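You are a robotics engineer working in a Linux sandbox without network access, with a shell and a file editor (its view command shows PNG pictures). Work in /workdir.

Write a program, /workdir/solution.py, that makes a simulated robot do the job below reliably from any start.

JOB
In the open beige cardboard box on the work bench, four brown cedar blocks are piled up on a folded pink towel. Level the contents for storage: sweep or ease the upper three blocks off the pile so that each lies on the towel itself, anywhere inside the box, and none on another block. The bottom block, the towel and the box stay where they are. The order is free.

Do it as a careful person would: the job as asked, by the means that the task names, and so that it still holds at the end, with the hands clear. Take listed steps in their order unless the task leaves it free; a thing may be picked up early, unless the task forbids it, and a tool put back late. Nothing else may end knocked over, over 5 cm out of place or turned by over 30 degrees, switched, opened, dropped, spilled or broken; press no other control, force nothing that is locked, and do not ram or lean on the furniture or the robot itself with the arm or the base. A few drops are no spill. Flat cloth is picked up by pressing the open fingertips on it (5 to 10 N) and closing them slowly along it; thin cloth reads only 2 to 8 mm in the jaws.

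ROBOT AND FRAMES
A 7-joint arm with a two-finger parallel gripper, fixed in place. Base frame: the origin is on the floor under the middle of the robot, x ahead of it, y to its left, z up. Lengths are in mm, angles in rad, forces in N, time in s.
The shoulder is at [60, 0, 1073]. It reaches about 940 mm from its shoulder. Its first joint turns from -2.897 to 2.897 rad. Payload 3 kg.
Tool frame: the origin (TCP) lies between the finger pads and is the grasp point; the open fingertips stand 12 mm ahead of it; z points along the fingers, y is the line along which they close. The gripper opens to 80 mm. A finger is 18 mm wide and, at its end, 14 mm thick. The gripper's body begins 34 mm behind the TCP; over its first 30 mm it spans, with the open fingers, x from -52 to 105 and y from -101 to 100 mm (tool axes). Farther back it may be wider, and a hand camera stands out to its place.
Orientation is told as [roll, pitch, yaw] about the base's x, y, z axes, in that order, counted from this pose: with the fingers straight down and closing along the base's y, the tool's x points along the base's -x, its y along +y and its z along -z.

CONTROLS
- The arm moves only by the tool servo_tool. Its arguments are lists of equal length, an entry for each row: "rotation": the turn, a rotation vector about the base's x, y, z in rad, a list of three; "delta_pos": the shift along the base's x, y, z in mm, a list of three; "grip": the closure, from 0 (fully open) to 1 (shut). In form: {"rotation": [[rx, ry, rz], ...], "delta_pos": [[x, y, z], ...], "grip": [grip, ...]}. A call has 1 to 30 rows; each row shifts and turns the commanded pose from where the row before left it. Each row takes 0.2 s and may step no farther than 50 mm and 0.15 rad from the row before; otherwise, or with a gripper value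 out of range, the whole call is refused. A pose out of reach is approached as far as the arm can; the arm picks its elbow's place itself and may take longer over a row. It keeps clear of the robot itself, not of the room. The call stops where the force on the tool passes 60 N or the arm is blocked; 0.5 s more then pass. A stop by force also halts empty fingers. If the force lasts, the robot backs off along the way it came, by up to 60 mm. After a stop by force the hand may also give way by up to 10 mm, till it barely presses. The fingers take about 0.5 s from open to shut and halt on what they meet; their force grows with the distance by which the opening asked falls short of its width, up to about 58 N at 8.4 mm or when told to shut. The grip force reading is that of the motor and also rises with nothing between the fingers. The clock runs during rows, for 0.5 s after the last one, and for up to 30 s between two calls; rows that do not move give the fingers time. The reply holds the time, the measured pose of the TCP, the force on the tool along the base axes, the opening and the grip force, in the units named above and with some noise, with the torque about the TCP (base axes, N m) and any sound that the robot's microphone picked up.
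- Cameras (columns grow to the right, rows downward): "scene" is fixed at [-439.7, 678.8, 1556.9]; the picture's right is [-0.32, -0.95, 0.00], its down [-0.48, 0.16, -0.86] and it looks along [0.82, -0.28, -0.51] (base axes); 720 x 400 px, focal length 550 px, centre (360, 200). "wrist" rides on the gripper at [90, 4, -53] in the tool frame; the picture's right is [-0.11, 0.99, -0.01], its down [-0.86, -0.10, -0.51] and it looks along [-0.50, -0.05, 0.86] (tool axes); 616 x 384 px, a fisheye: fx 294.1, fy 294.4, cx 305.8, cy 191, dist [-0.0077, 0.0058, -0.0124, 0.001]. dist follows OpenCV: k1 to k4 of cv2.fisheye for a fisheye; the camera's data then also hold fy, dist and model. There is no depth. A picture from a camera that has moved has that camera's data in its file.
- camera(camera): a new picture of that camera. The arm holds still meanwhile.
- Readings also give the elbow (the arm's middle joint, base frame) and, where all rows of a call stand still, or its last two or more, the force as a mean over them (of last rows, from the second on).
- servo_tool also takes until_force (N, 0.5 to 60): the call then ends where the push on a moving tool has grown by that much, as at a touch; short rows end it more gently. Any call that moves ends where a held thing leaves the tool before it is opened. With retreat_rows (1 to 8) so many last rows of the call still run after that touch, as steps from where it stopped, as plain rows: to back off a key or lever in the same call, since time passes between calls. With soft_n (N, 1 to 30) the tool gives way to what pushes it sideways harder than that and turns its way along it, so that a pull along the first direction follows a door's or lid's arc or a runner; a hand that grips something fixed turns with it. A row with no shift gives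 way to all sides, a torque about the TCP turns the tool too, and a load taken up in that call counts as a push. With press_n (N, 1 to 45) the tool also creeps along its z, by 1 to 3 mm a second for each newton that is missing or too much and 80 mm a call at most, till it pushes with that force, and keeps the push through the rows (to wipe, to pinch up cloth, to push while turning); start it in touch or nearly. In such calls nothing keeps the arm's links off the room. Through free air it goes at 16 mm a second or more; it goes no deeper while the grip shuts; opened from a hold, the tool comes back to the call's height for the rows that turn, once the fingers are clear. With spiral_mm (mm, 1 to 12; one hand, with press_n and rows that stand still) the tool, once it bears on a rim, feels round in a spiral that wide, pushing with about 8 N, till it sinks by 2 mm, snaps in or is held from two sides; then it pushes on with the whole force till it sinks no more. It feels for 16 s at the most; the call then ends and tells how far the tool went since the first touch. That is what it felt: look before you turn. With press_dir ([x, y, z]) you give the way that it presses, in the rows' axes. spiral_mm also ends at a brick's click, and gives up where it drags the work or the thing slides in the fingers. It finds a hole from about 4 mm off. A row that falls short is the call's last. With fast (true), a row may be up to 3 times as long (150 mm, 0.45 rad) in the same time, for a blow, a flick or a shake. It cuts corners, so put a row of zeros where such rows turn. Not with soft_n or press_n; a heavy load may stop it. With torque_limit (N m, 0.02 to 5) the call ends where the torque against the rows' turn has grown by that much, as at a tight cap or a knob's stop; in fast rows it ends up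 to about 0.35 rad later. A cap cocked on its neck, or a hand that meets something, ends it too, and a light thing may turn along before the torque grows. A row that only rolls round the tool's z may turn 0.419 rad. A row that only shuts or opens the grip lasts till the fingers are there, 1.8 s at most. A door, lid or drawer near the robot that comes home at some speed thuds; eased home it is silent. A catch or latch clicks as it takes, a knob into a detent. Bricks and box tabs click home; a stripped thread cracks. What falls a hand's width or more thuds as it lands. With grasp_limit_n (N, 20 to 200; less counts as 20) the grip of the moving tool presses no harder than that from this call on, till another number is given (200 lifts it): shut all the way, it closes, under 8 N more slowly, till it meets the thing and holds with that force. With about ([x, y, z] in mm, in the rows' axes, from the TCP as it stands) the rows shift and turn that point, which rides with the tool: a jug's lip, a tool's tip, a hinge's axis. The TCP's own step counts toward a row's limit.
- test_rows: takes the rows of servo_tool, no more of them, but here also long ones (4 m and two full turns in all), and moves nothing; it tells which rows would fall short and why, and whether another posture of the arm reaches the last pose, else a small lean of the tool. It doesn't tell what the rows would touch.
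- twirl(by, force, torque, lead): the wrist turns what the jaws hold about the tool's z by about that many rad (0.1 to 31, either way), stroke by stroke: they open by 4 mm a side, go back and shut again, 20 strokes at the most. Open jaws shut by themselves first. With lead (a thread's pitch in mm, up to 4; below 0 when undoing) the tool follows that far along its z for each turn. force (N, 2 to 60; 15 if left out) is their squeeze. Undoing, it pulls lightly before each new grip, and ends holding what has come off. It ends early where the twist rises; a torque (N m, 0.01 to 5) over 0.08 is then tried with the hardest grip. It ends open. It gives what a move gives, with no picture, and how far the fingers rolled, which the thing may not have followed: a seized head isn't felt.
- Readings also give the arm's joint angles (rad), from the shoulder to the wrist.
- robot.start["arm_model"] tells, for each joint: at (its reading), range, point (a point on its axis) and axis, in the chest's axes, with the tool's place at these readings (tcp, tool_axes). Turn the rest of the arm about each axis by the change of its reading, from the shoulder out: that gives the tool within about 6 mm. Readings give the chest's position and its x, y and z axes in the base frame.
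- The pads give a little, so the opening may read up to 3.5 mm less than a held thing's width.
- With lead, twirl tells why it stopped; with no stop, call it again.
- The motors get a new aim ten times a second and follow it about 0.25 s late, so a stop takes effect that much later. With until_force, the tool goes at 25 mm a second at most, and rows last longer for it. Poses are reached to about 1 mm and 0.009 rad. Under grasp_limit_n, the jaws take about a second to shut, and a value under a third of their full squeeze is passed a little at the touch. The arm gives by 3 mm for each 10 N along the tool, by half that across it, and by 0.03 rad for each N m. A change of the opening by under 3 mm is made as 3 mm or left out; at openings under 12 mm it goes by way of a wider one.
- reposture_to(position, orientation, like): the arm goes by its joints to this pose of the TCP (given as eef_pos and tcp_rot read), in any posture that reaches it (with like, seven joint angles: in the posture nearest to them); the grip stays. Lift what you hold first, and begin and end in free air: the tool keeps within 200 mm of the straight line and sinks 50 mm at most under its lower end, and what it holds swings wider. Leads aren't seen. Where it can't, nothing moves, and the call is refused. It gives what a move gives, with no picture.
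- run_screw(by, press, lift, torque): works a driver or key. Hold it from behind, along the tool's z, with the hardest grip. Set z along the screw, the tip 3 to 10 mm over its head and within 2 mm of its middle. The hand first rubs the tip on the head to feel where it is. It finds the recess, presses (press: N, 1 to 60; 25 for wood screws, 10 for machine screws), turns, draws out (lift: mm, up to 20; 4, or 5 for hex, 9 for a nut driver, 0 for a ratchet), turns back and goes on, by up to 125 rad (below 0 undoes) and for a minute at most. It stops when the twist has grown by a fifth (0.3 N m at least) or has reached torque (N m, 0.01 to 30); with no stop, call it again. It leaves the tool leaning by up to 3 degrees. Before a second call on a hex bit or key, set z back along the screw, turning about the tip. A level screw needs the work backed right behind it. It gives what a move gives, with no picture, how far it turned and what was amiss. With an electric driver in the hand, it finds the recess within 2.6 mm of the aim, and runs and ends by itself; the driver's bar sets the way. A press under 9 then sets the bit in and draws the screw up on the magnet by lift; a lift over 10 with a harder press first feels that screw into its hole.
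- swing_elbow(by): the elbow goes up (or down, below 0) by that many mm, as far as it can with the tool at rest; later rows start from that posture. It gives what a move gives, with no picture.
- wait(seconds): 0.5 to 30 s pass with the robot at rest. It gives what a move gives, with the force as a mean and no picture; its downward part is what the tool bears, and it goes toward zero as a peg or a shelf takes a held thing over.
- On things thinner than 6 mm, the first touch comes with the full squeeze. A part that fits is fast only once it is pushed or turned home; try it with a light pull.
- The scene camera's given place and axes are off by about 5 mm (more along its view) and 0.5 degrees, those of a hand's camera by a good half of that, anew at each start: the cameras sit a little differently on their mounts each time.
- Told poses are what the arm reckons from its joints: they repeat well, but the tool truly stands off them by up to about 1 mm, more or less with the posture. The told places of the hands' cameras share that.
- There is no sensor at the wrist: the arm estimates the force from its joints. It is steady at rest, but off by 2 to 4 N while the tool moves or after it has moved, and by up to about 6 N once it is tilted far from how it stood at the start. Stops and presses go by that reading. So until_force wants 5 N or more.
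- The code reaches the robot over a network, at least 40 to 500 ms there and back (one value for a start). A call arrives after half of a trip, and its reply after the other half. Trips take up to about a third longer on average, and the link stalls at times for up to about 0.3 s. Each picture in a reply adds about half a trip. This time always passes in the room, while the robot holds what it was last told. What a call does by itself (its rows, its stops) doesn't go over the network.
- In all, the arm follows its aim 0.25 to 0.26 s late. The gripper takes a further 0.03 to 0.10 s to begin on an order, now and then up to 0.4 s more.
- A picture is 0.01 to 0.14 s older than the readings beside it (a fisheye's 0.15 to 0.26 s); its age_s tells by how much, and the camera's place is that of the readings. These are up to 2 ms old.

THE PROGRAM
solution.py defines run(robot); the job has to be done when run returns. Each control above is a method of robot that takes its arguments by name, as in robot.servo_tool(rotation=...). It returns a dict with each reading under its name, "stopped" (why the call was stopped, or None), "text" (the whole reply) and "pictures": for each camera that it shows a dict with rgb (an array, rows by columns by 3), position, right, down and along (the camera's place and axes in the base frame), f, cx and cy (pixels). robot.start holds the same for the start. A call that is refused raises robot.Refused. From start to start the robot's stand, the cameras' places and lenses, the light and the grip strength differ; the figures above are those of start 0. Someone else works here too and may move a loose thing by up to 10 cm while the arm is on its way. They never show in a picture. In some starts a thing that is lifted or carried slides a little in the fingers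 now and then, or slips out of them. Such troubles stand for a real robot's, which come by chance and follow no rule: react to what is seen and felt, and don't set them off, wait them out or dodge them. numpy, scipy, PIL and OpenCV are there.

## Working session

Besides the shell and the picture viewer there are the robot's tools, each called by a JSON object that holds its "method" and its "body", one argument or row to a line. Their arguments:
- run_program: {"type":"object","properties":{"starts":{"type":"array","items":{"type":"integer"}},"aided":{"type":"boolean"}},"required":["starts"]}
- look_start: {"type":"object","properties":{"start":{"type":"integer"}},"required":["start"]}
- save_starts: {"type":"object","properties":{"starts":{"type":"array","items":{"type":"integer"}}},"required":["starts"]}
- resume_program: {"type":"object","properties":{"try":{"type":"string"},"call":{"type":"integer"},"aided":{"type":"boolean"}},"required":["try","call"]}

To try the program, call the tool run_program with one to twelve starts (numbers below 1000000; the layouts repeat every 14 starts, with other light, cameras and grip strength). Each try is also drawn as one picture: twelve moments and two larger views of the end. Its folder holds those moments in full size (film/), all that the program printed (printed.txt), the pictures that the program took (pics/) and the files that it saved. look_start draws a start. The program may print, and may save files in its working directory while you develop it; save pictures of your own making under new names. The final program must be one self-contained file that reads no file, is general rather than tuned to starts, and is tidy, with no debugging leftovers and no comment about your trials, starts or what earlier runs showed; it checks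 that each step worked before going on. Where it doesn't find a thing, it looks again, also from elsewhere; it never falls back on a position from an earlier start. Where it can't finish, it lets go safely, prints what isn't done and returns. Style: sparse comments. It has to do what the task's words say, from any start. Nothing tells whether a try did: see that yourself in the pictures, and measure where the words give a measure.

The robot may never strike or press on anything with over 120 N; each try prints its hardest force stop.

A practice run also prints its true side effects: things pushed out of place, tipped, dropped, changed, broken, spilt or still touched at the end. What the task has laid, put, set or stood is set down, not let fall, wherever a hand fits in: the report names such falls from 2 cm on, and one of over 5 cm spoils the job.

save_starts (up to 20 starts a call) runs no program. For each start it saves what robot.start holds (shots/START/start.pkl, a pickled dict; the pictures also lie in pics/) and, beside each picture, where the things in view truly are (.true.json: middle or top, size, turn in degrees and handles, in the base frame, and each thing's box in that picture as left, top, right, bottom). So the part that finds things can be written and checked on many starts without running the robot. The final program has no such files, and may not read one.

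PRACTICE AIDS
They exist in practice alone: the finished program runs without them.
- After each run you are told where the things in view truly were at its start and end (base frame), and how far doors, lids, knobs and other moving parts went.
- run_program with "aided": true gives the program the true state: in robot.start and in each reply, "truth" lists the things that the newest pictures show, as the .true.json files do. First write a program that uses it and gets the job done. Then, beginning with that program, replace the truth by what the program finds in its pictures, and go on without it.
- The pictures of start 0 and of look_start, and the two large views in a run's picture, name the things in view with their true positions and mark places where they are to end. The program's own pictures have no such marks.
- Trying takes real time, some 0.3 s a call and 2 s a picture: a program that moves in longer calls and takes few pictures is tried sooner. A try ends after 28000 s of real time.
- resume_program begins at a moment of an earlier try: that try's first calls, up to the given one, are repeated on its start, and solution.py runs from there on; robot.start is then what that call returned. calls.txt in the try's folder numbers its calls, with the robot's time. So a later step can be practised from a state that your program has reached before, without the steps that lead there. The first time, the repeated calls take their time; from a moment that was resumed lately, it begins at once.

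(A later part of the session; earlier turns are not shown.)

{"method": "run_program", "body": {
  "starts": [200,201,202,203,204,205,206,207,208,209,210,211]
}}

```text
start 200: the program ran to its end; ended at 170 s after 113 calls; force stops 0; side effects: none; picture: runs/018_start200/film.png
truly, at the start (base frame, mm): cedar block middle [453.0, 435.0, 1018.0], turned -87.0 degrees; folded hand towel middle [453.0, 435.0, 916.0]; cedar block middle [453.0, 435.0, 996.0], turned -87.0 degrees; cedar block middle [453.0, 435.0, 975.0], turned -87.0 degrees; handkerchief middle [209.0, 643.0, 886.0], its own corners [[123.0, 568.0, 886.0], [284.0, 557.0, 886.0], [295.0, 718.0, 886.0], [134.0, 729.0, 886.0]], 100% lying open; baby pillowcase middle [-119.0, 773.0, 900.0], its own corners [[-326.0, 636.0, 900.0], [38.0, 610.0, 900.0], [76.0, 892.0, 900.0], [-288.0, 917.0, 901.0]], 100% lying open; ironing pad middle [-122.0, 773.0, 892.0], turned -4.0 degrees; spare bobbin middle [332.0, 640.0, 892.0], turned 12.0 degrees
truly, at the end (base frame, mm): cedar block middle [360.0, 430.0, 955.0], turned -88.0 degrees; folded hand towel middle [453.0, 435.0, 916.0]; cedar block middle [502.0, 438.0, 955.0], turned -87.0 degrees; cedar block middle [483.0, 490.0, 954.0], turned -89.0 degrees; cedar block middle [461.0, 436.0, 954.0], turned -86.0 degrees; keepsake box middle [453.0, 435.0, 945.0], turned -87.0 degrees; spare bobbin middle [332.0, 640.0, 892.0], turned 12.0 degrees; spare bobbin middle [451.0, 665.0, 892.0], turned -51.0 degrees; thread spool middle [401.0, 716.0, 915.0], turned 33.0 degrees; sewing machine start key middle [629.0, 737.0, 1077.0], slid to -0.0 (shut 0.0, open 2.0); presser foot lever middle [583.0, 774.0, 1086.0],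 turned to 48.0 degrees (shut 0.0, open 50.0); handkerchief middle [209.0, 643.0, 886.0], its own corners [[123.0, 568.0, 886.0], [284.0, 557.0, 886.0], [295.0, 718.0, 886.0], [134.0, 729.0, 886.0]], 100% lying open; sewing machine needle bar middle [636.0, 758.0, 1057.0], slid to 0.0 (shut 0.0, open 26.0); food tin middle [478.0, 769.0, 933.0], turned 121.0 degrees
truly, parts that move: sewing machine start key slides from 0 (shut) to 2 (open) mm: -0 at the start, -0 to -0 on the way, -0 at the end; presser foot lever turns from 0 (shut) to 50 (open) degrees: 48 at the start, 48 to 48 on the way, 48 at the end; sewing machine needle bar slides from 0 (shut) to 26 (open) mm: 0 at the start, 0 to 0 on the way, 0 at the end; sewing machine presser bar slides from 0 (shut) to 13 (open) mm: 12.9 at the start, 12.9 to 12.9 on the way, 12.9 at the end; sewing machine presser foot slides from 0 (shut) to 5 (open) mm: -0 at the start, -0 to -0 on the way, -0 at the end; sewing machine stitch dial turns from 0 (shut) to 120 (open) degrees: 0 at the start, 0 to 0 on the way, 0 at the end
3 block(s) still on the pile, 0 off it but not flat: sweep
2 block(s) still on the pile, 1 off it but not flat: sweep
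0 block(s) still on the pile, 3 off it but not flat: tip
0 block(s) still on the pile, 2 off it but not flat: slide
0 block(s) still on the pile, 1 off it but not flat: tip
Done: all four blocks lie flat on the towel.

start 201: the program ran to its end; ended at 149 s after 113 calls; force stops 0; side effects: none; picture: runs/018_start201/film.png
truly, at the start (base frame, mm): cedar block middle [404.0, 462.0, 903.0], turned -77.0 degrees; folded hand towel middle [405.0, 462.0, 818.0]; cedar block middle [404.0, 462.0, 886.0], turned -77.0 degrees; cedar block middle [405.0, 462.0, 869.0], turned -78.0 degrees; cedar block middle [405.0, 462.0, 851.0], turned -78.0 degrees; keepsake box middle [405.0, 462.0, 843.0], turned -77.0 degrees; spare bobbin middle [337.0, 640.0, 796.0], turned -38.0 degrees; handkerchief middle [167.0, 644.0, 791.0], its own corners [[97.0, 570.0, 791.0], [241.0, 573.0, 791.0], [238.0, 717.0, 791.0], [94.0, 714.0, 791.0]], 100% lying open
truly, at the end (base frame, mm): cedar block middle [332.0, 446.0, 853.0], turned -76.0 degrees; folded hand towel middle [405.0, 462.0, 818.0]; cedar block middle [485.0, 478.0, 852.0], turned -78.0 degrees; cedar block middle [400.0, 515.0, 852.0], turned -79.0 degrees; cedar block middle [405.0, 462.0, 852.0], turned -78.0 degrees; keepsake box middle [405.0, 462.0, 843.0], turned -77.0 degrees; spare bobbin middle [337.0, 640.0, 796.0], turned -38.0 degrees; spare bobbin middle [319.0, 712.0, 796.0], turned 46.0 degrees; sewing machine start key middle [532.0, 761.0, 961.0], slid to -0.0 (shut 0.0, open 2.0); presser foot lever middle [489.0, 790.0, 969.0], turned to 48.0 degrees (shut 0.0, open 50.0); handkerchief middle [167.0, 644.0, 791.0], its own corners [[97.0, 570.0, 791.0],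 [241.0, 573.0, 791.0], [238.0, 717.0, 791.0], [94.0, 714.0, 791.0]], 100% lying open; thread spool middle [232.0, 740.0, 817.0], turned -18.0 degrees; sewing machine needle bar middle [537.0, 779.0, 943.0], slid to 0.0 (shut 0.0, open 23.0); thread spool middle [275.0, 770.0, 817.0], turned -58.0 degrees; thread spool middle [352.0, 803.0, 817.0], turned -36.0 degrees; sewing machine presser bar middle [538.0, 802.0, 902.0], slid to 11.5 (shut 0.0, open 12.0)
truly, parts that move: presser foot lever turns from 0 (shut) to 50 (open) degrees: 48 at the start, 48 to 48 on the way, 48 at the end; sewing machine start key slides from 0 (shut) to 2 (open) mm: -0 at the start, -0 to -0 on the way, -0 at the end; sewing machine needle bar slides from 0 (shut) to 23 (open) mm: 0 at the start, 0 to 0 on the way, 0 at the end; sewing machine presser bar slides from 0 (shut) to 12 (open) mm: 11.5 at the start, 11.5 to 11.5 on the way, 11.5 at the end; sewing machine presser foot slides from 0 (shut) to 5 (open) mm: -0 at the start, -0 to -0 on the way, -0 at the end; bobbin winder start key slides from 0 (shut) to 2 (open) mm: -0 at the start, -0 to -0 on the way, -0 at the end; sewing machine stitch dial turns from 0 (shut) to 120 (open) degrees: 0 at the start, 0 to 0 on the way, 0 at the end
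3 block(s) still on the pile, 0 off it but not flat: sweep
2 block(s) still on the pile, 1 off it but not flat: sweep
1 block(s) still on the pile, 2 off it but not flat: sweep
0 block(s) still on the pile, 2 off it but not flat: tip
0 block(s) still on the pile, 1 off it but not flat: tip
Done: all four blocks lie flat on the towel.

start 202: the program ran to its end; ended at 177 s after 113 calls; force stops 0; side effects: none; picture: runs/018_start202/film.png
truly, at the start (base frame, mm): cedar block middle [478.0, 522.0, 965.0], turned -79.0 degrees; folded hand towel middle [477.0, 522.0, 871.0]; cedar block middle [477.0, 522.0, 946.0], turned -79.0 degrees; cedar block middle [477.0, 522.0, 926.0], turned -79.0 degrees; cedar block middle [477.0, 522.0, 907.0], turned -79.0 degrees; keepsake box middle [477.0, 522.0, 899.0], turned -79.0 degrees
truly, at the end (base frame, mm): cedar block middle [570.0, 523.0, 909.0], turned -82.0 degrees; folded hand towel middle [477.0, 522.0, 871.0]; cedar block middle [387.0, 505.0, 909.0], turned -79.0 degrees; cedar block middle [458.0, 580.0, 908.0], turned -77.0 degrees; cedar block middle [478.0, 523.0, 909.0], turned -79.0 degrees; keepsake box middle [477.0, 522.0, 899.0], turned -79.0 degrees; spare bobbin middle [402.0, 782.0, 847.0], turned -19.0 degrees; sewing machine start key middle [636.0, 832.0, 1032.0], slid to -0.0 (shut 0.0, open 2.0); presser foot lever middle [589.0, 866.0, 1041.0], turned to 48.0 degrees (shut 0.0, open 50.0); handkerchief middle [222.0, 717.0, 840.0], its own corners [[139.0, 638.0, 840.0], [301.0, 635.0, 840.0], [304.0, 796.0, 840.0], [142.0, 799.0, 840.0]], 100% lying open; spare bobbin middle [325.0, 793.0, 847.0], turned -64.0 degrees; thread spool middle [468.0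, 833.0, 868.0], turned 6.0 degrees; thread spool middle [408.0, 840.0, 868.0], turned 38.0 degrees; sewing machine needle bar middle [642.0, 853.0, 1012.0], slid to 0.0 (shut 0.0, open 26.0)
truly, parts that move: sewing machine start key slides from 0 (shut) to 2 (open) mm: -0 at the start, -0 to -0 on the way, -0 at the end; presser foot lever turns from 0 (shut) to 50 (open) degrees: 48 at the start, 48 to 48 on the way, 48 at the end; sewing machine needle bar slides from 0 (shut) to 26 (open) mm: 0 at the start, 0 to 0 on the way, 0 at the end; sewing machine presser foot slides from 0 (shut) to 5 (open) mm: -0 at the start, -0 to -0 on the way, -0 at the end; sewing machine presser bar slides from 0 (shut) to 13 (open) mm: 12.9 at the start, 12.9 to 12.9 on the way, 12.9 at the end
3 block(s) still on the pile, 0 off it but not flat: sweep
2 block(s) still on the pile, 1 off it but not flat: sweep
1 block(s) still on the pile, 2 off it but not flat: sweep
0 block(s) still on the pile, 2 off it but not flat: tip
0 block(s) still on the pile, 1 off it but not flat: tip
Done: all four blocks lie flat on the towel.

start 203: the program ran to its end; ended at 170 s after 113 calls; force stops 0; side effects: none; picture: runs/018_start203/film.png
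truly, at the start (base frame, mm): cedar block middle [500.0, 445.0, 1012.0], turned -96.0 degrees; folded hand towel middle [500.0, 445.0, 909.0]; cedar block middle [500.0, 445.0, 990.0], turned -96.0 degrees; cedar block middle [500.0, 445.0, 968.0], turned -96.0 degrees; cedar block middle [500.0, 445.0, 946.0], turned -96.0 degrees; keepsake box middle [500.0, 445.0, 938.0], turned -96.0 degrees
truly, at the end (base frame, mm): cedar block middle [415.0, 457.0, 948.0], turned -97.0 degrees; folded hand towel middle [500.0, 445.0, 909.0]; cedar block middle [596.0, 434.0, 948.0], turned -97.0 degrees; cedar block middle [515.0, 508.0, 946.0], turned -96.0 degrees; cedar block middle [500.0, 446.0, 948.0], turned -95.0 degrees; keepsake box middle [500.0, 445.0, 938.0], turned -96.0 degrees; spare bobbin middle [440.0, 655.0, 886.0], turned 12.0 degrees; food packet middle [151.0, 502.0, 964.0], turned 24.0 degrees; thread spool middle [541.0, 725.0, 909.0], turned 7.0 degrees; handkerchief middle [280.0, 672.0, 879.0], its own corners [[192.0, 602.0, 879.0], [351.0, 584.0, 879.0], [369.0, 743.0, 879.0], [210.0, 760.0, 879.0]], 100% lying open; spare bobbin middle [425.0, 733.0, 886.0], turned -37.0 degrees; sewing machine start key middle [699.0, 747.0, 1068.0], slid to -0.0 (shut 0.0, open 2.0); presser foot lever middle [656.0, 785.0, 1077.0], turned to 48.0 degrees (shut 0.0, open 50.0); thread spool middle [379.0, 771.0, 909.0], turned -59.0 degrees; sewing machine needle bar middle [707.0, 767.0, 1049.0], slid to 0.0 (shut 0.0, open 26.0)
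truly, parts that move: sewing machine start key slides from 0 (shut) to 2 (open) mm: -0 at the start, -0 to -0 on the way, -0 at the end; presser foot lever turns from 0 (shut) to 50 (open) degrees: 48 at the start, 48 to 48 on the way, 48 at the end; sewing machine needle bar slides from 0 (shut) to 26 (open) mm: 0 at the start, 0 to 0 on the way, 0 at the end; sewing machine presser foot slides from 0 (shut) to 5 (open) mm: -0 at the start, -0 to -0 on the way, -0 at the end; sewing machine presser bar slides from 0 (shut) to 13 (open) mm: 12.8 at the start, 12.8 to 12.8 on the way, 12.8 at the end; bobbin winder start key slides from 0 (shut) to 2 (open) mm: -0 at the start, -0 to -0 on the way, -0 at the end
3 block(s) still on the pile, 0 off it but not flat: sweep
2 block(s) still on the pile, 1 off it but not flat: sweep
1 block(s) still on the pile, 2 off it but not flat: sweep
0 block(s) still on the pile, 2 off it but not flat: tip
0 block(s) still on the pile, 1 off it but not flat: tip
Done: all four blocks lie flat on the towel.

start 204: the program ran to its end; ended at 202 s after 113 calls; force stops 0; side effects: cedar was dropped, not set down; picture: runs/018_start204/film.png
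truly, at the start (base frame, mm): cedar block middle [432.0, 491.0, 934.0], turned -98.0 degrees; folded hand towel middle [432.0, 491.0, 839.0]; cedar block middle [432.0, 491.0, 914.0], turned -98.0 degrees; cedar block middle [432.0, 491.0, 895.0], turned -98.0 degrees; cedar block middle [432.0, 491.0, 875.0], turned -98.0 degrees; keepsake box middle [432.0, 491.0, 867.0], turned -98.0 degrees
truly, at the end (base frame, mm): cedar block middle [343.0, 505.0, 877.0], turned -97.0 degrees; folded hand towel middle [432.0, 491.0, 839.0]; cedar block middle [511.0, 482.0, 877.0], turned -97.0 degrees; cedar block middle [436.0, 549.0, 876.0], turned -101.0 degrees; cedar block middle [431.0, 492.0, 877.0], turned -97.0 degrees; keepsake box middle [432.0, 491.0, 867.0], turned -98.0 degrees; spare bobbin middle [405.0, 683.0, 816.0], turned -51.0 degrees; spare bobbin middle [349.0, 714.0, 816.0], turned 37.0 degrees; sewing machine start key middle [584.0, 793.0, 994.0], slid to -0.0 (shut 0.0, open 2.0); thread spool middle [364.0, 783.0, 837.0], turned 21.0 degrees; handkerchief middle [187.0, 675.0, 810.0], its own corners [[109.0, 597.0, 810.0], [265.0, 597.0, 810.0], [265.0, 753.0, 810.0], [109.0, 752.0, 810.0]], 100% lying open; sewing machine needle bar middle [590.0, 813.0, 975.0], slid to 0.0 (shut 0.0, open 25.0); thread spool middle [400.0, 842.0, 837.0], turned -32.0 degrees; sewing machine presser bar middle [591.0, 837.0, 931.0], slid to 12.5 (shut 0.0, open 13.0); sewing machine presser foot middle [591.0, 827.0, 889.0], slid to -0.0 (shut 0.0, open 5.0)
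truly, parts that move: sewing machine start key slides from 0 (shut) to 2 (open) mm: -0 at the start, -0 to -0 on the way, -0 at the end; presser foot lever turns from 0 (shut) to 50 (open) degrees: 48 at the start, 48 to 48 on the way, 48 at the end; sewing machine needle bar slides from 0 (shut) to 25 (open) mm: 0 at the start, 0 to 0 on the way, 0 at the end; sewing machine presser bar slides from 0 (shut) to 13 (open) mm: 12.5 at the start, 12.5 to 12.5 on the way, 12.5 at the end; sewing machine presser foot slides from 0 (shut) to 5 (open) mm: -0 at the start, -0 to -0 on the way, -0 at the end; bobbin winder start key slides from 0 (shut) to 2 (open) mm: -0 at the start, -0 to -0 on the way, -0 at the end
3 block(s) still on the pile, 0 off it but not flat: sweep
2 block(s) still on the pile, 1 off it but not flat: sweep
1 block(s) still on the pile, 2 off it but not flat: sweep
0 block(s) still on the pile, 2 off it but not flat: tip
0 block(s) still on the pile, 1 off it but not flat: tip
Done: all four blocks lie flat on the towel.

start 205: the program ran to its end; ended at 153 s after 113 calls; force stops 0; side effects: none; picture: runs/018_start205/film.png
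truly, at the start (base frame, mm): cedar block middle [569.0, 476.0, 843.0], turned -93.0 degrees; folded hand towel middle [569.0, 476.0, 756.0]; cedar block middle [569.0, 476.0, 825.0], turned -93.0 degrees; cedar block middle [569.0, 476.0, 807.0], turned -93.0 degrees; succulent middle [243.0, 494.0, 777.0], turned 74.0 degrees; cedar block middle [569.0, 476.0, 789.0], turned -93.0 degrees; keepsake box middle [569.0, 476.0, 781.0], turned -93.0 degrees; handkerchief middle [353.0, 687.0, 728.0], its own corners [[274.0, 623.0, 728.0], [417.0, 607.0, 728.0], [433.0, 750.0, 728.0], [290.0, 766.0, 728.0]], 100% lying open; spare bobbin middle [517.0, 709.0, 733.0], turned 33.0 degrees
truly, at the end (base frame, mm): cedar block middle [485.0, 481.0, 790.0], turned -92.0 degrees; folded hand towel middle [569.0, 476.0, 755.0]; cedar block middle [651.0, 470.0, 790.0], turned -96.0 degrees; cedar block middle [573.0, 531.0, 789.0], turned -94.0 degrees; cedar block middle [570.0, 477.0, 790.0], turned -93.0 degrees; keepsake box middle [569.0, 476.0, 781.0], turned -93.0 degrees; spare bobbin middle [517.0, 709.0, 733.0], turned 33.0 degrees; spare bobbin middle [574.0, 710.0, 733.0], turned 4.0 degrees; succulent middle [243.0, 494.0, 777.0], turned 74.0 degrees; sewing machine start key middle [731.0, 754.0, 899.0], slid to -0.0 (shut 0.0, open 2.0); presser foot lever middle [692.0, 788.0, 907.0], turned to 48.0 degrees (shut 0.0, open 50.0); handkerchief middle [353.0, 687.0, 728.0], its own corners [[274.0, 623.0, 728.0], [417.0, 607.0, 728.0], [433.0, 750.0, 728.0], [290.0, 766.0, 728.0]], 100% lying open; sewing machine needle bar middle [738.0, 772.0, 881.0], slid to 0.0 (shut 0.0, open 23.0); thread spool middle [603.0, 769.0, 752.0], turned 16.0 degrees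; sewing machine presser bar middle [742.0, 794.0, 840.0], slid to 11.5 (shut 0.0, open 12.0); thread spool middle [516.0, 822.0, 752.0], turned 35.0 degrees
truly, parts that move: sewing machine start key slides from 0 (shut) to 2 (open) mm: -0 at the start, -0 to -0 on the way, -0 at the end; presser foot lever turns from 0 (shut) to 50 (open) degrees: 48 at the start, 48 to 48 on the way, 48 at the end; sewing machine needle bar slides from 0 (shut) to 23 (open) mm: 0 at the start, 0 to 0 on the way, 0 at the end; sewing machine presser foot slides from 0 (shut) to 5 (open) mm: -0 at the start, -0 to -0 on the way, -0 at the end; bobbin winder start key slides from 0 (shut) to 2 (open) mm: -0 at the start, -0 to -0 on the way, -0 at the end; sewing machine presser bar slides from 0 (shut) to 12 (open) mm: 11.5 at the start, 11.5 to 11.5 on the way, 11.5 at the end
3 block(s) still on the pile, 0 off it but not flat: sweep
2 block(s) still on the pile, 1 off it but not flat: sweep
1 block(s) still on the pile, 2 off it but not flat: sweep
0 block(s) still on the pile, 2 off it but not flat: tip
0 block(s) still on the pile, 1 off it but not flat: tip
Done: all four blocks lie flat on the towel.

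start 206: the program ran to its end; ended at 155 s after 113 calls; force stops 0; side effects: none; picture: runs/018_start206/film.png
truly, at the start (base frame, mm): cedar block middle [432.0, 537.0, 788.0], turned -80.0 degrees; folded hand towel middle [432.0, 537.0, 711.0]; cedar block middle [432.0, 537.0, 773.0], turned -80.0 degrees; cedar block middle [432.0, 537.0, 758.0], turned -80.0 degrees; cedar block middle [432.0, 537.0, 743.0], turned -80.0 degrees; keepsake box middle [432.0, 537.0, 736.0], turned -80.0 degrees; spare bobbin middle [358.0, 678.0, 690.0], turned 25.0 degrees; handkerchief middle [193.0, 684.0, 685.0], its own corners [[130.0, 608.0, 685.0], [269.0, 621.0, 685.0], [256.0, 761.0, 685.0], [116.0, 747.0, 685.0]], 100% lying open; spare bobbin middle [325.0, 737.0, 690.0], turned -62.0 degrees; thread spool middle [233.0, 780.0, 707.0], turned 1.0 degrees
truly, at the end (base frame, mm): cedar block middle [359.0, 523.0, 744.0], turned -78.0 degrees; folded hand towel middle [432.0, 537.0, 711.0]; cedar block middle [509.0, 550.0, 744.0], turned -81.0 degrees; cedar block middle [429.0, 588.0, 743.0], turned -82.0 degrees; cedar block middle [432.0, 538.0, 744.0], turned -80.0 degrees; keepsake box middle [432.0, 537.0, 736.0], turned -80.0 degrees; spare bobbin middle [358.0, 678.0, 690.0], turned 25.0 degrees; spare bobbin middle [325.0, 737.0, 690.0], turned -62.0 degrees; sewing machine start key middle [539.0, 824.0, 851.0], slid to -0.0 (shut 0.0, open 2.0); presser foot lever middle [495.0, 849.0, 858.0], turned to 48.0 degrees (shut 0.0, open 50.0); thread spool middle [423.0, 790.0, 707.0], turned 27.0 degrees; handkerchief middle [193.0, 684.0, 685.0], its own corners [[130.0, 608.0, 685.0], [269.0, 621.0, 685.0], [256.0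, 761.0, 685.0], [116.0, 747.0, 685.0]], 100% lying open; sewing machine needle bar middle [542.0, 843.0, 834.0], slid to 0.0 (shut 0.0, open 22.0); thread spool middle [233.0, 780.0, 707.0], turned 1.0 degrees; thread spool middle [330.0, 821.0, 707.0], turned 48.0 degrees; sewing machine presser bar middle [541.0, 865.0, 793.0], slid to 11.2 (shut 0.0, open 12.0)
truly, parts that move: sewing machine start key slides from 0 (shut) to 2 (open) mm: -0 at the start, -0 to -0 on the way, -0 at the end; presser foot lever turns from 0 (shut) to 50 (open) degrees: 48 at the start, 48 to 48 on the way, 48 at the end; sewing machine needle bar slides from 0 (shut) to 22 (open) mm: 0 at the start, 0 to 0 on the way, 0 at the end; sewing machine presser bar slides from 0 (shut) to 12 (open) mm: 11.2 at the start, 11.2 to 11.2 on the way, 11.2 at the end; sewing machine presser foot slides from 0 (shut) to 5 (open) mm: -0 at the start, -0 to -0 on the way, -0 at the end; bobbin winder start key slides from 0 (shut) to 2 (open) mm: -0 at the start, -0 to -0 on the way, -0 at the end; bobbin winder spindle turns from 0 (shut) to 360 (open) degrees: -0 at the start, -0 to -0 on the way, -0 at the end
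3 block(s) still on the pile, 0 off it but not flat: sweep
2 block(s) still on the pile, 1 off it but not flat: sweep
1 block(s) still on the pile, 2 off it but not flat: sweep
0 block(s) still on the pile, 2 off it but not flat: tip
0 block(s) still on the pile, 1 off it but not flat: tip
Done: all four blocks lie flat on the towel.

start 207: the program ran to its end; ended at 157 s after 114 calls; force stops 0; side effects: none; picture: runs/018_start207/film.png
truly, at the start (base frame, mm): cedar block middle [420.0, 522.0, 973.0], turned -81.0 degrees; folded hand towel middle [420.0, 522.0, 880.0]; cedar block middle [420.0, 522.0, 954.0], turned -81.0 degrees; cedar block middle [420.0, 522.0, 935.0], turned -81.0 degrees; cedar block middle [420.0, 522.0, 916.0], turned -82.0 degrees; keepsake box middle [420.0, 522.0, 908.0], turned -81.0 degrees; handkerchief middle [178.0, 714.0, 851.0], its own corners [[104.0, 633.0, 851.0], [259.0, 639.0, 851.0], [252.0, 795.0, 851.0], [97.0, 788.0, 851.0]], 100% lying open
truly, at the end (base frame, mm): cedar block middle [340.0, 487.0, 918.0], turned -71.0 degrees; folded hand towel middle [420.0, 522.0, 880.0]; cedar block middle [507.0, 535.0, 918.0], turned -82.0 degrees; cedar block middle [420.0, 579.0, 917.0], turned -84.0 degrees; cedar block middle [420.0, 522.0, 918.0], turned -81.0 degrees; keepsake box middle [420.0, 522.0, 908.0], turned -81.0 degrees; spare bobbin middle [354.0, 739.0, 857.0], turned 12.0 degrees; handkerchief middle [178.0, 714.0, 851.0], its own corners [[104.0, 633.0, 851.0], [259.0, 639.0, 851.0], [252.0, 795.0, 851.0], [97.0, 788.0, 851.0]], 100% lying open; sewing machine start key middle [570.0, 849.0, 1035.0], slid to -0.0 (shut 0.0, open 2.0); spare bobbin middle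 [282.0, 792.0, 857.0], turned -42.0 degrees; sewing machine needle bar middle [574.0, 869.0, 1016.0], slid to 0.0 (shut 0.0, open 25.0); thread spool middle [273.0, 859.0, 879.0], turned 41.0 degrees; thread spool middle [374.0, 884.0, 879.0], turned 22.0 degrees
truly, parts that move: sewing machine start key slides from 0 (shut) to 2 (open) mm: -0 at the start, -0 to -0 on the way, -0 at the end; presser foot lever turns from 0 (shut) to 50 (open) degrees: 48 at the start, 48 to 48 on the way, 48 at the end; sewing machine needle bar slides from 0 (shut) to 25 (open) mm: 0 at the start, 0 to 0 on the way, 0 at the end; sewing machine presser bar slides from 0 (shut) to 13 (open) mm: 12.5 at the start, 12.5 to 12.5 on the way, 12.5 at the end; sewing machine presser foot slides from 0 (shut) to 5 (open) mm: -0 at the start, -0 to -0 on the way, -0 at the end
3 block(s) still on the pile, 0 off it but not flat: sweep
2 block(s) still on the pile, 1 off it but not flat: sweep
1 block(s) still on the pile, 2 off it but not flat: sweep
0 block(s) still on the pile, 2 off it but not flat: tip
0 block(s) still on the pile, 1 off it but not flat: tip
Done: all four blocks lie flat on the towel.

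start 208: the program ran to its end; ended at 191 s after 113 calls; force stops 0; side effects: none; picture: runs/018_start208/film.png
truly, at the start (base frame, mm): cedar block middle [530.0, 471.0, 812.0], turned -100.0 degrees; folded hand towel middle [530.0, 471.0, 728.0]; cedar block middle [530.0, 471.0, 795.0], turned -101.0 degrees; cedar block middle [530.0, 471.0, 778.0], turned -102.0 degrees; food packet middle [181.0, 430.0, 769.0], turned -9.0 degrees; handkerchief middle [314.0, 660.0, 702.0], its own corners [[239.0, 596.0, 702.0], [379.0, 585.0, 702.0], [389.0, 725.0, 702.0], [249.0, 735.0, 702.0]], 100% lying open; spare bobbin middle [400.0, 632.0, 707.0], turned 1.0 degrees; baby pillowcase middle [30.0, 775.0, 713.0], its own corners [[-151.0, 657.0, 713.0], [166.0, 633.0, 713.0], [200.0, 877.0, 713.0], [-117.0, 901.0, 714.0]], 100% lying open; ironing pad middle [27.0, 775.0, 707.0], turned -4.0 degrees; tape measure middle [356.0, 788.0, 732.0], turned -76.0 degrees; cedar block middle [530.0, 471.0, 761.0], turned -102.0 degrees; thread spool middle [427.0, 739.0, 725.0], turned -55.0 degrees; keepsake box middle [530.0, 471.0, 753.0], turned -101.0 degrees
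truly, at the end (base frame, mm): cedar block middle [444.0, 479.0, 761.0], turned -96.0 degrees; folded hand towel middle [530.0, 471.0, 728.0]; cedar block middle [605.0, 445.0, 762.0], turned -108.0 degrees; cedar block middle [540.0, 525.0, 761.0], turned -102.0 degrees; cedar block middle [530.0, 471.0, 762.0], turned -101.0 degrees; keepsake box middle [530.0, 471.0, 753.0], turned -101.0 degrees; sewing machine start key middle [678.0, 740.0, 868.0], slid to -0.0 (shut 0.0, open 2.0); spare bobbin middle [522.0, 691.0, 707.0], turned -31.0 degrees; presser foot lever middle [639.0, 772.0, 875.0], turned to 48.0 degrees (shut 0.0, open 50.0); thread spool middle [427.0, 739.0, 725.0], turned -55.0 degrees; sewing machine needle bar middle [685.0, 758.0, 851.0], slid to 0.0 (shut 0.0, open 22.0); handkerchief middle [314.0, 660.0, 702.0], its own corners [[239.0, 596.0, 702.0], [379.0, 585.0, 702.0], [389.0, 725.0, 702.0], [249.0, 735.0, 702.0]], 100% lying open; food packet middle [181.0, 430.0, 769.0], turned -9.0 degrees; thread spool middle [544.0, 771.0, 725.0], turned -5.0 degrees; sewing machine presser bar middle [688.0, 779.0, 810.0], slid to 11.2 (shut 0.0, open 12.0); sewing machine presser foot middle [687.0, 770.0, 773.0], slid to -0.0 (shut 0.0, open 5.0)
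truly, parts that move: sewing machine start key slides from 0 (shut) to 2 (open) mm: -0 at the start, -0 to -0 on the way, -0 at the end; presser foot lever turns from 0 (shut) to 50 (open) degrees: 48 at the start, 48 to 48 on the way, 48 at the end; sewing machine needle bar slides from 0 (shut) to 22 (open) mm: 0 at the start, 0 to 0 on the way, 0 at the end; sewing machine presser foot slides from 0 (shut) to 5 (open) mm: -0 at the start, -0 to -0 on the way, -0 at the end; sewing machine presser bar slides from 0 (shut) to 12 (open) mm: 11.2 at the start, 11.2 to 11.2 on the way, 11.2 at the end
3 block(s) still on the pile, 0 off it but not flat: sweep
2 block(s) still on the pile, 1 off it but not flat: sweep
1 block(s) still on the pile, 2 off it but not flat: sweep
0 block(s) still on the pile, 2 off it but not flat: tip
0 block(s) still on the pile, 1 off it but not flat: tip
Done: all four blocks lie flat on the towel.

start 209: the program ran to its end; ended at 201 s after 113 calls; force stops 0; side effects: none; picture: runs/018_start209/film.png
truly, at the start (base frame, mm): cedar block middle [523.0, 487.0, 955.0], turned -105.0 degrees; folded hand towel middle [523.0, 487.0, 861.0]; cedar block middle [523.0, 487.0, 936.0], turned -105.0 degrees; cedar block middle [523.0, 487.0, 916.0], turned -105.0 degrees; cedar block middle [523.0, 487.0, 897.0], turned -105.0 degrees; keepsake box middle [523.0, 487.0, 889.0], turned -105.0 degrees; soap dispenser pump middle [165.0, 492.0, 998.0], slid to -0.0 (shut 0.0, open 14.0); soap dispenser middle [174.0, 487.0, 903.0], turned -28.0 degrees
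truly, at the end (base frame, mm): cedar block middle [493.0, 556.0, 896.0], turned -101.0 degrees; folded hand towel middle [523.0, 488.0, 861.0]; cedar block middle [441.0, 510.0, 898.0], turned -107.0 degrees; cedar block middle [536.0, 548.0, 896.0], turned -105.0 degrees; cedar block middle [523.0, 489.0, 898.0], turned -105.0 degrees; keepsake box middle [523.0, 487.0, 889.0], turned -105.0 degrees; soap dispenser pump middle [165.0, 492.0, 998.0], slid to -0.0 (shut 0.0, open 14.0); spare bobbin middle [425.0, 691.0, 837.0], turned -29.0 degrees; thread spool middle [467.0, 766.0, 858.0], turned -53.0 degrees; sewing machine start key middle [697.0, 789.0, 1018.0], slid to -0.0 (shut 0.0, open 2.0); presser foot lever middle [652.0, 825.0, 1027.0], turned to 48.0 degrees (shut 0.0, open 50.0); soap dispenser middle [174.0, 487.0, 903.0], turned -28.0 degrees; handkerchief middle [286.0, 698.0, 831.0], its own corners [[201.0, 625.0, 831.0], [359.0, 614.0, 831.0], [370.0, 772.0, 831.0], [213.0, 783.0, 831.0]], 100% lying open; sewing machine needle bar middle [704.0, 809.0, 999.0], slid to 0.0 (shut 0.0, open 25.0); spare bobbin middle [389.0, 784.0, 837.0], turned 4.0 degrees; thread spool middle [508.0, 845.0, 858.0], turned 27.0 degrees
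truly, parts that move: soap dispenser pump slides from 0 (shut) to 14 (open) mm: -0 at the start, -0 to -0 on the way, -0 at the end; sewing machine start key slides from 0 (shut) to 2 (open) mm: -0 at the start, -0 to -0 on the way, -0 at the end; presser foot lever turns from 0 (shut) to 50 (open) degrees: 48 at the start, 48 to 48 on the way, 48 at the end; sewing machine needle bar slides from 0 (shut) to 25 (open) mm: 0 at the start, 0 to 0 on the way, 0 at the end; sewing machine presser bar slides from 0 (shut) to 13 (open) mm: 12.6 at the start, 12.6 to 12.6 on the way, 12.6 at the end; sewing machine presser foot slides from 0 (shut) to 5 (open) mm: -0 at the start, -0 to -0 on the way, -0 at the end
3 block(s) still on the pile, 0 off it but not flat: sweep
1 block(s) still on the pile, 2 off it but not flat: sweep
0 block(s) still on the pile, 2 off it but not flat: slide
0 block(s) still on the pile, 2 off it but not flat: tip
0 block(s) still on the pile, 1 off it but not flat: tip
Done: all four blocks lie flat on the towel.

start 210: the program ran to its end; ended at 197 s after 123 calls; force stops 0; side effects: none; picture: runs/018_start210/film.png
truly, at the start (base frame, mm): cedar block middle [474.0, 496.0, 968.0], turned -100.0 degrees; folded hand towel middle [474.0, 496.0, 871.0]; cedar block middle [474.0, 496.0, 947.0], turned -100.0 degrees; cedar block middle [474.0, 496.0, 927.0], turned -100.0 degrees; cedar block middle [474.0, 496.0, 907.0], turned -100.0 degrees; keepsake box middle [474.0, 496.0, 899.0], turned -100.0 degrees
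truly, at the end (base frame, mm): cedar block middle [395.0, 511.0, 910.0], turned -99.0 degrees; folded hand towel middle [474.0, 496.0, 871.0]; cedar block middle [565.0, 482.0, 909.0], turned -97.0 degrees; cedar block middle [486.0, 555.0, 908.0], turned -100.0 degrees; cedar block middle [474.0, 497.0, 909.0], turned -100.0 degrees; keepsake box middle [474.0, 496.0, 899.0], turned -100.0 degrees; spare bobbin middle [365.0, 702.0, 846.0], turned 33.0 degrees; thread spool middle [488.0, 775.0, 868.0], turned -25.0 degrees; spare bobbin middle [406.0, 777.0, 846.0], turned -50.0 degrees; handkerchief middle [251.0, 720.0, 840.0], its own corners [[163.0, 647.0, 840.0], [323.0, 632.0, 840.0], [339.0, 792.0, 840.0], [179.0, 807.0, 840.0]], 100% lying open; sewing machine start key middle [672.0, 800.0, 1031.0], slid to -0.0 (shut 0.0, open 2.0); presser foot lever middle [628.0, 838.0, 1040.0], turned to 48.0 degrees (shut 0.0, open 50.0); thread spool middle [343.0, 820.0, 868.0], turned -41.0 degrees; sewing machine needle bar middle [679.0, 821.0, 1011.0], slid to 0.0 (shut 0.0, open 26.0); thread spool middle [407.0, 866.0, 868.0], turned 32.0 degrees
truly, parts that move: presser foot lever turns from 0 (shut) to 50 (open) degrees: 48 at the start, 48 to 48 on the way, 48 at the end; sewing machine start key slides from 0 (shut) to 2 (open) mm: -0 at the start, -0 to -0 on the way, -0 at the end; sewing machine needle bar slides from 0 (shut) to 26 (open) mm: 0 at the start, 0 to 0 on the way, 0 at the end; sewing machine presser foot slides from 0 (shut) to 5 (open) mm: -0 at the start, -0 to -0 on the way, -0 at the end; sewing machine presser bar slides from 0 (shut) to 13 (open) mm: 12.9 at the start, 12.9 to 12.9 on the way, 12.9 at the end; bobbin winder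 start key slides from 0 (shut) to 2 (open) mm: -0 at the start, -0 to -0 on the way, -0 at the end
3 block(s) still on the pile, 0 off it but not flat: sweep
2 block(s) still on the pile, 1 off it but not flat: sweep
1 block(s) still on the pile, 2 off it but not flat: sweep
0 block(s) still on the pile, 2 off it but not flat: tip
0 block(s) still on the pile, 1 off it but not flat: tip
Done: all four blocks lie flat on the towel.

start 211: the program ran to its end; ended at 179 s after 129 calls; force stops 0; side effects: none; picture: runs/018_start211/film.png
truly, at the start (base frame, mm): cedar block middle [446.0, 440.0, 846.0], turned -98.0 degrees; folded hand towel middle [447.0, 440.0, 765.0]; cedar block middle [447.0, 440.0, 830.0], turned -98.0 degrees; cedar block middle [447.0, 440.0, 814.0], turned -98.0 degrees; cedar block middle [447.0, 440.0, 798.0], turned -98.0 degrees; keepsake box middle [447.0, 440.0, 790.0], turned -98.0 degrees
truly, at the end (base frame, mm): cedar block middle [370.0, 485.0, 798.0], turned -96.0 degrees; folded hand towel middle [447.0, 440.0, 765.0]; cedar block middle [490.0, 399.0, 809.0], turned -103.0 degrees; cedar block middle [459.0, 493.0, 798.0], turned -99.0 degrees; cedar block middle [467.0, 432.0, 799.0], turned -96.0 degrees; keepsake box middle [447.0, 440.0, 790.0], turned -98.0 degrees; spare bobbin middle [402.0, 628.0, 743.0], turned -26.0 degrees; spare bobbin middle [346.0, 631.0, 743.0], turned -59.0 degrees; thread spool middle [351.0, 706.0, 763.0], turned -49.0 degrees; thread spool middle [450.0, 707.0, 763.0], turned 17.0 degrees; sewing machine start key middle [609.0, 724.0, 908.0], slid to -0.0 (shut 0.0, open 2.0); handkerchief middle [236.0, 641.0, 738.0], its own corners [[160.0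, 574.0, 738.0], [303.0, 565.0, 738.0], [313.0, 708.0, 738.0], [170.0, 717.0, 738.0]], 100% lying open; presser foot lever middle [568.0, 757.0, 916.0], turned to 48.0 degrees (shut 0.0, open 50.0); sewing machine needle bar middle [615.0, 743.0, 890.0], slid to 0.0 (shut 0.0, open 23.0); thread spool middle [327.0, 751.0, 763.0], turned -17.0 degrees; sewing machine presser bar middle [618.0, 764.0, 849.0], slid to 11.5 (shut 0.0, open 12.0)
truly, parts that move: presser foot lever turns from 0 (shut) to 50 (open) degrees: 48 at the start, 48 to 48 on the way, 48 at the end; sewing machine start key slides from 0 (shut) to 2 (open) mm: -0 at the start, -0 to -0 on the way, -0 at the end; sewing machine needle bar slides from 0 (shut) to 23 (open) mm: 0 at the start, 0 to 0 on the way, 0 at the end; sewing machine presser foot slides from 0 (shut) to 5 (open) mm: -0 at the start, -0 to -0 on the way, -0 at the end; sewing machine presser bar slides from 0 (shut) to 12 (open) mm: 11.5 at the start, 11.5 to 11.5 on the way, 11.5 at the end
3 block(s) still on the pile, 0 off it but not flat: sweep
2 block(s) still on the pile, 1 off it but not flat: sweep
1 block(s) still on the pile, 2 off it but not flat: slide
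1 block(s) still on the pile, 2 off it but not flat: tip
1 block(s) still on the pile, 1 off it but not flat: slide
1 block(s) still on the pile, 1 off it but not flat: sweep
Not done: 0 block(s) still on the pile, 1 off it but not flat (there is no room for another stroke).
```

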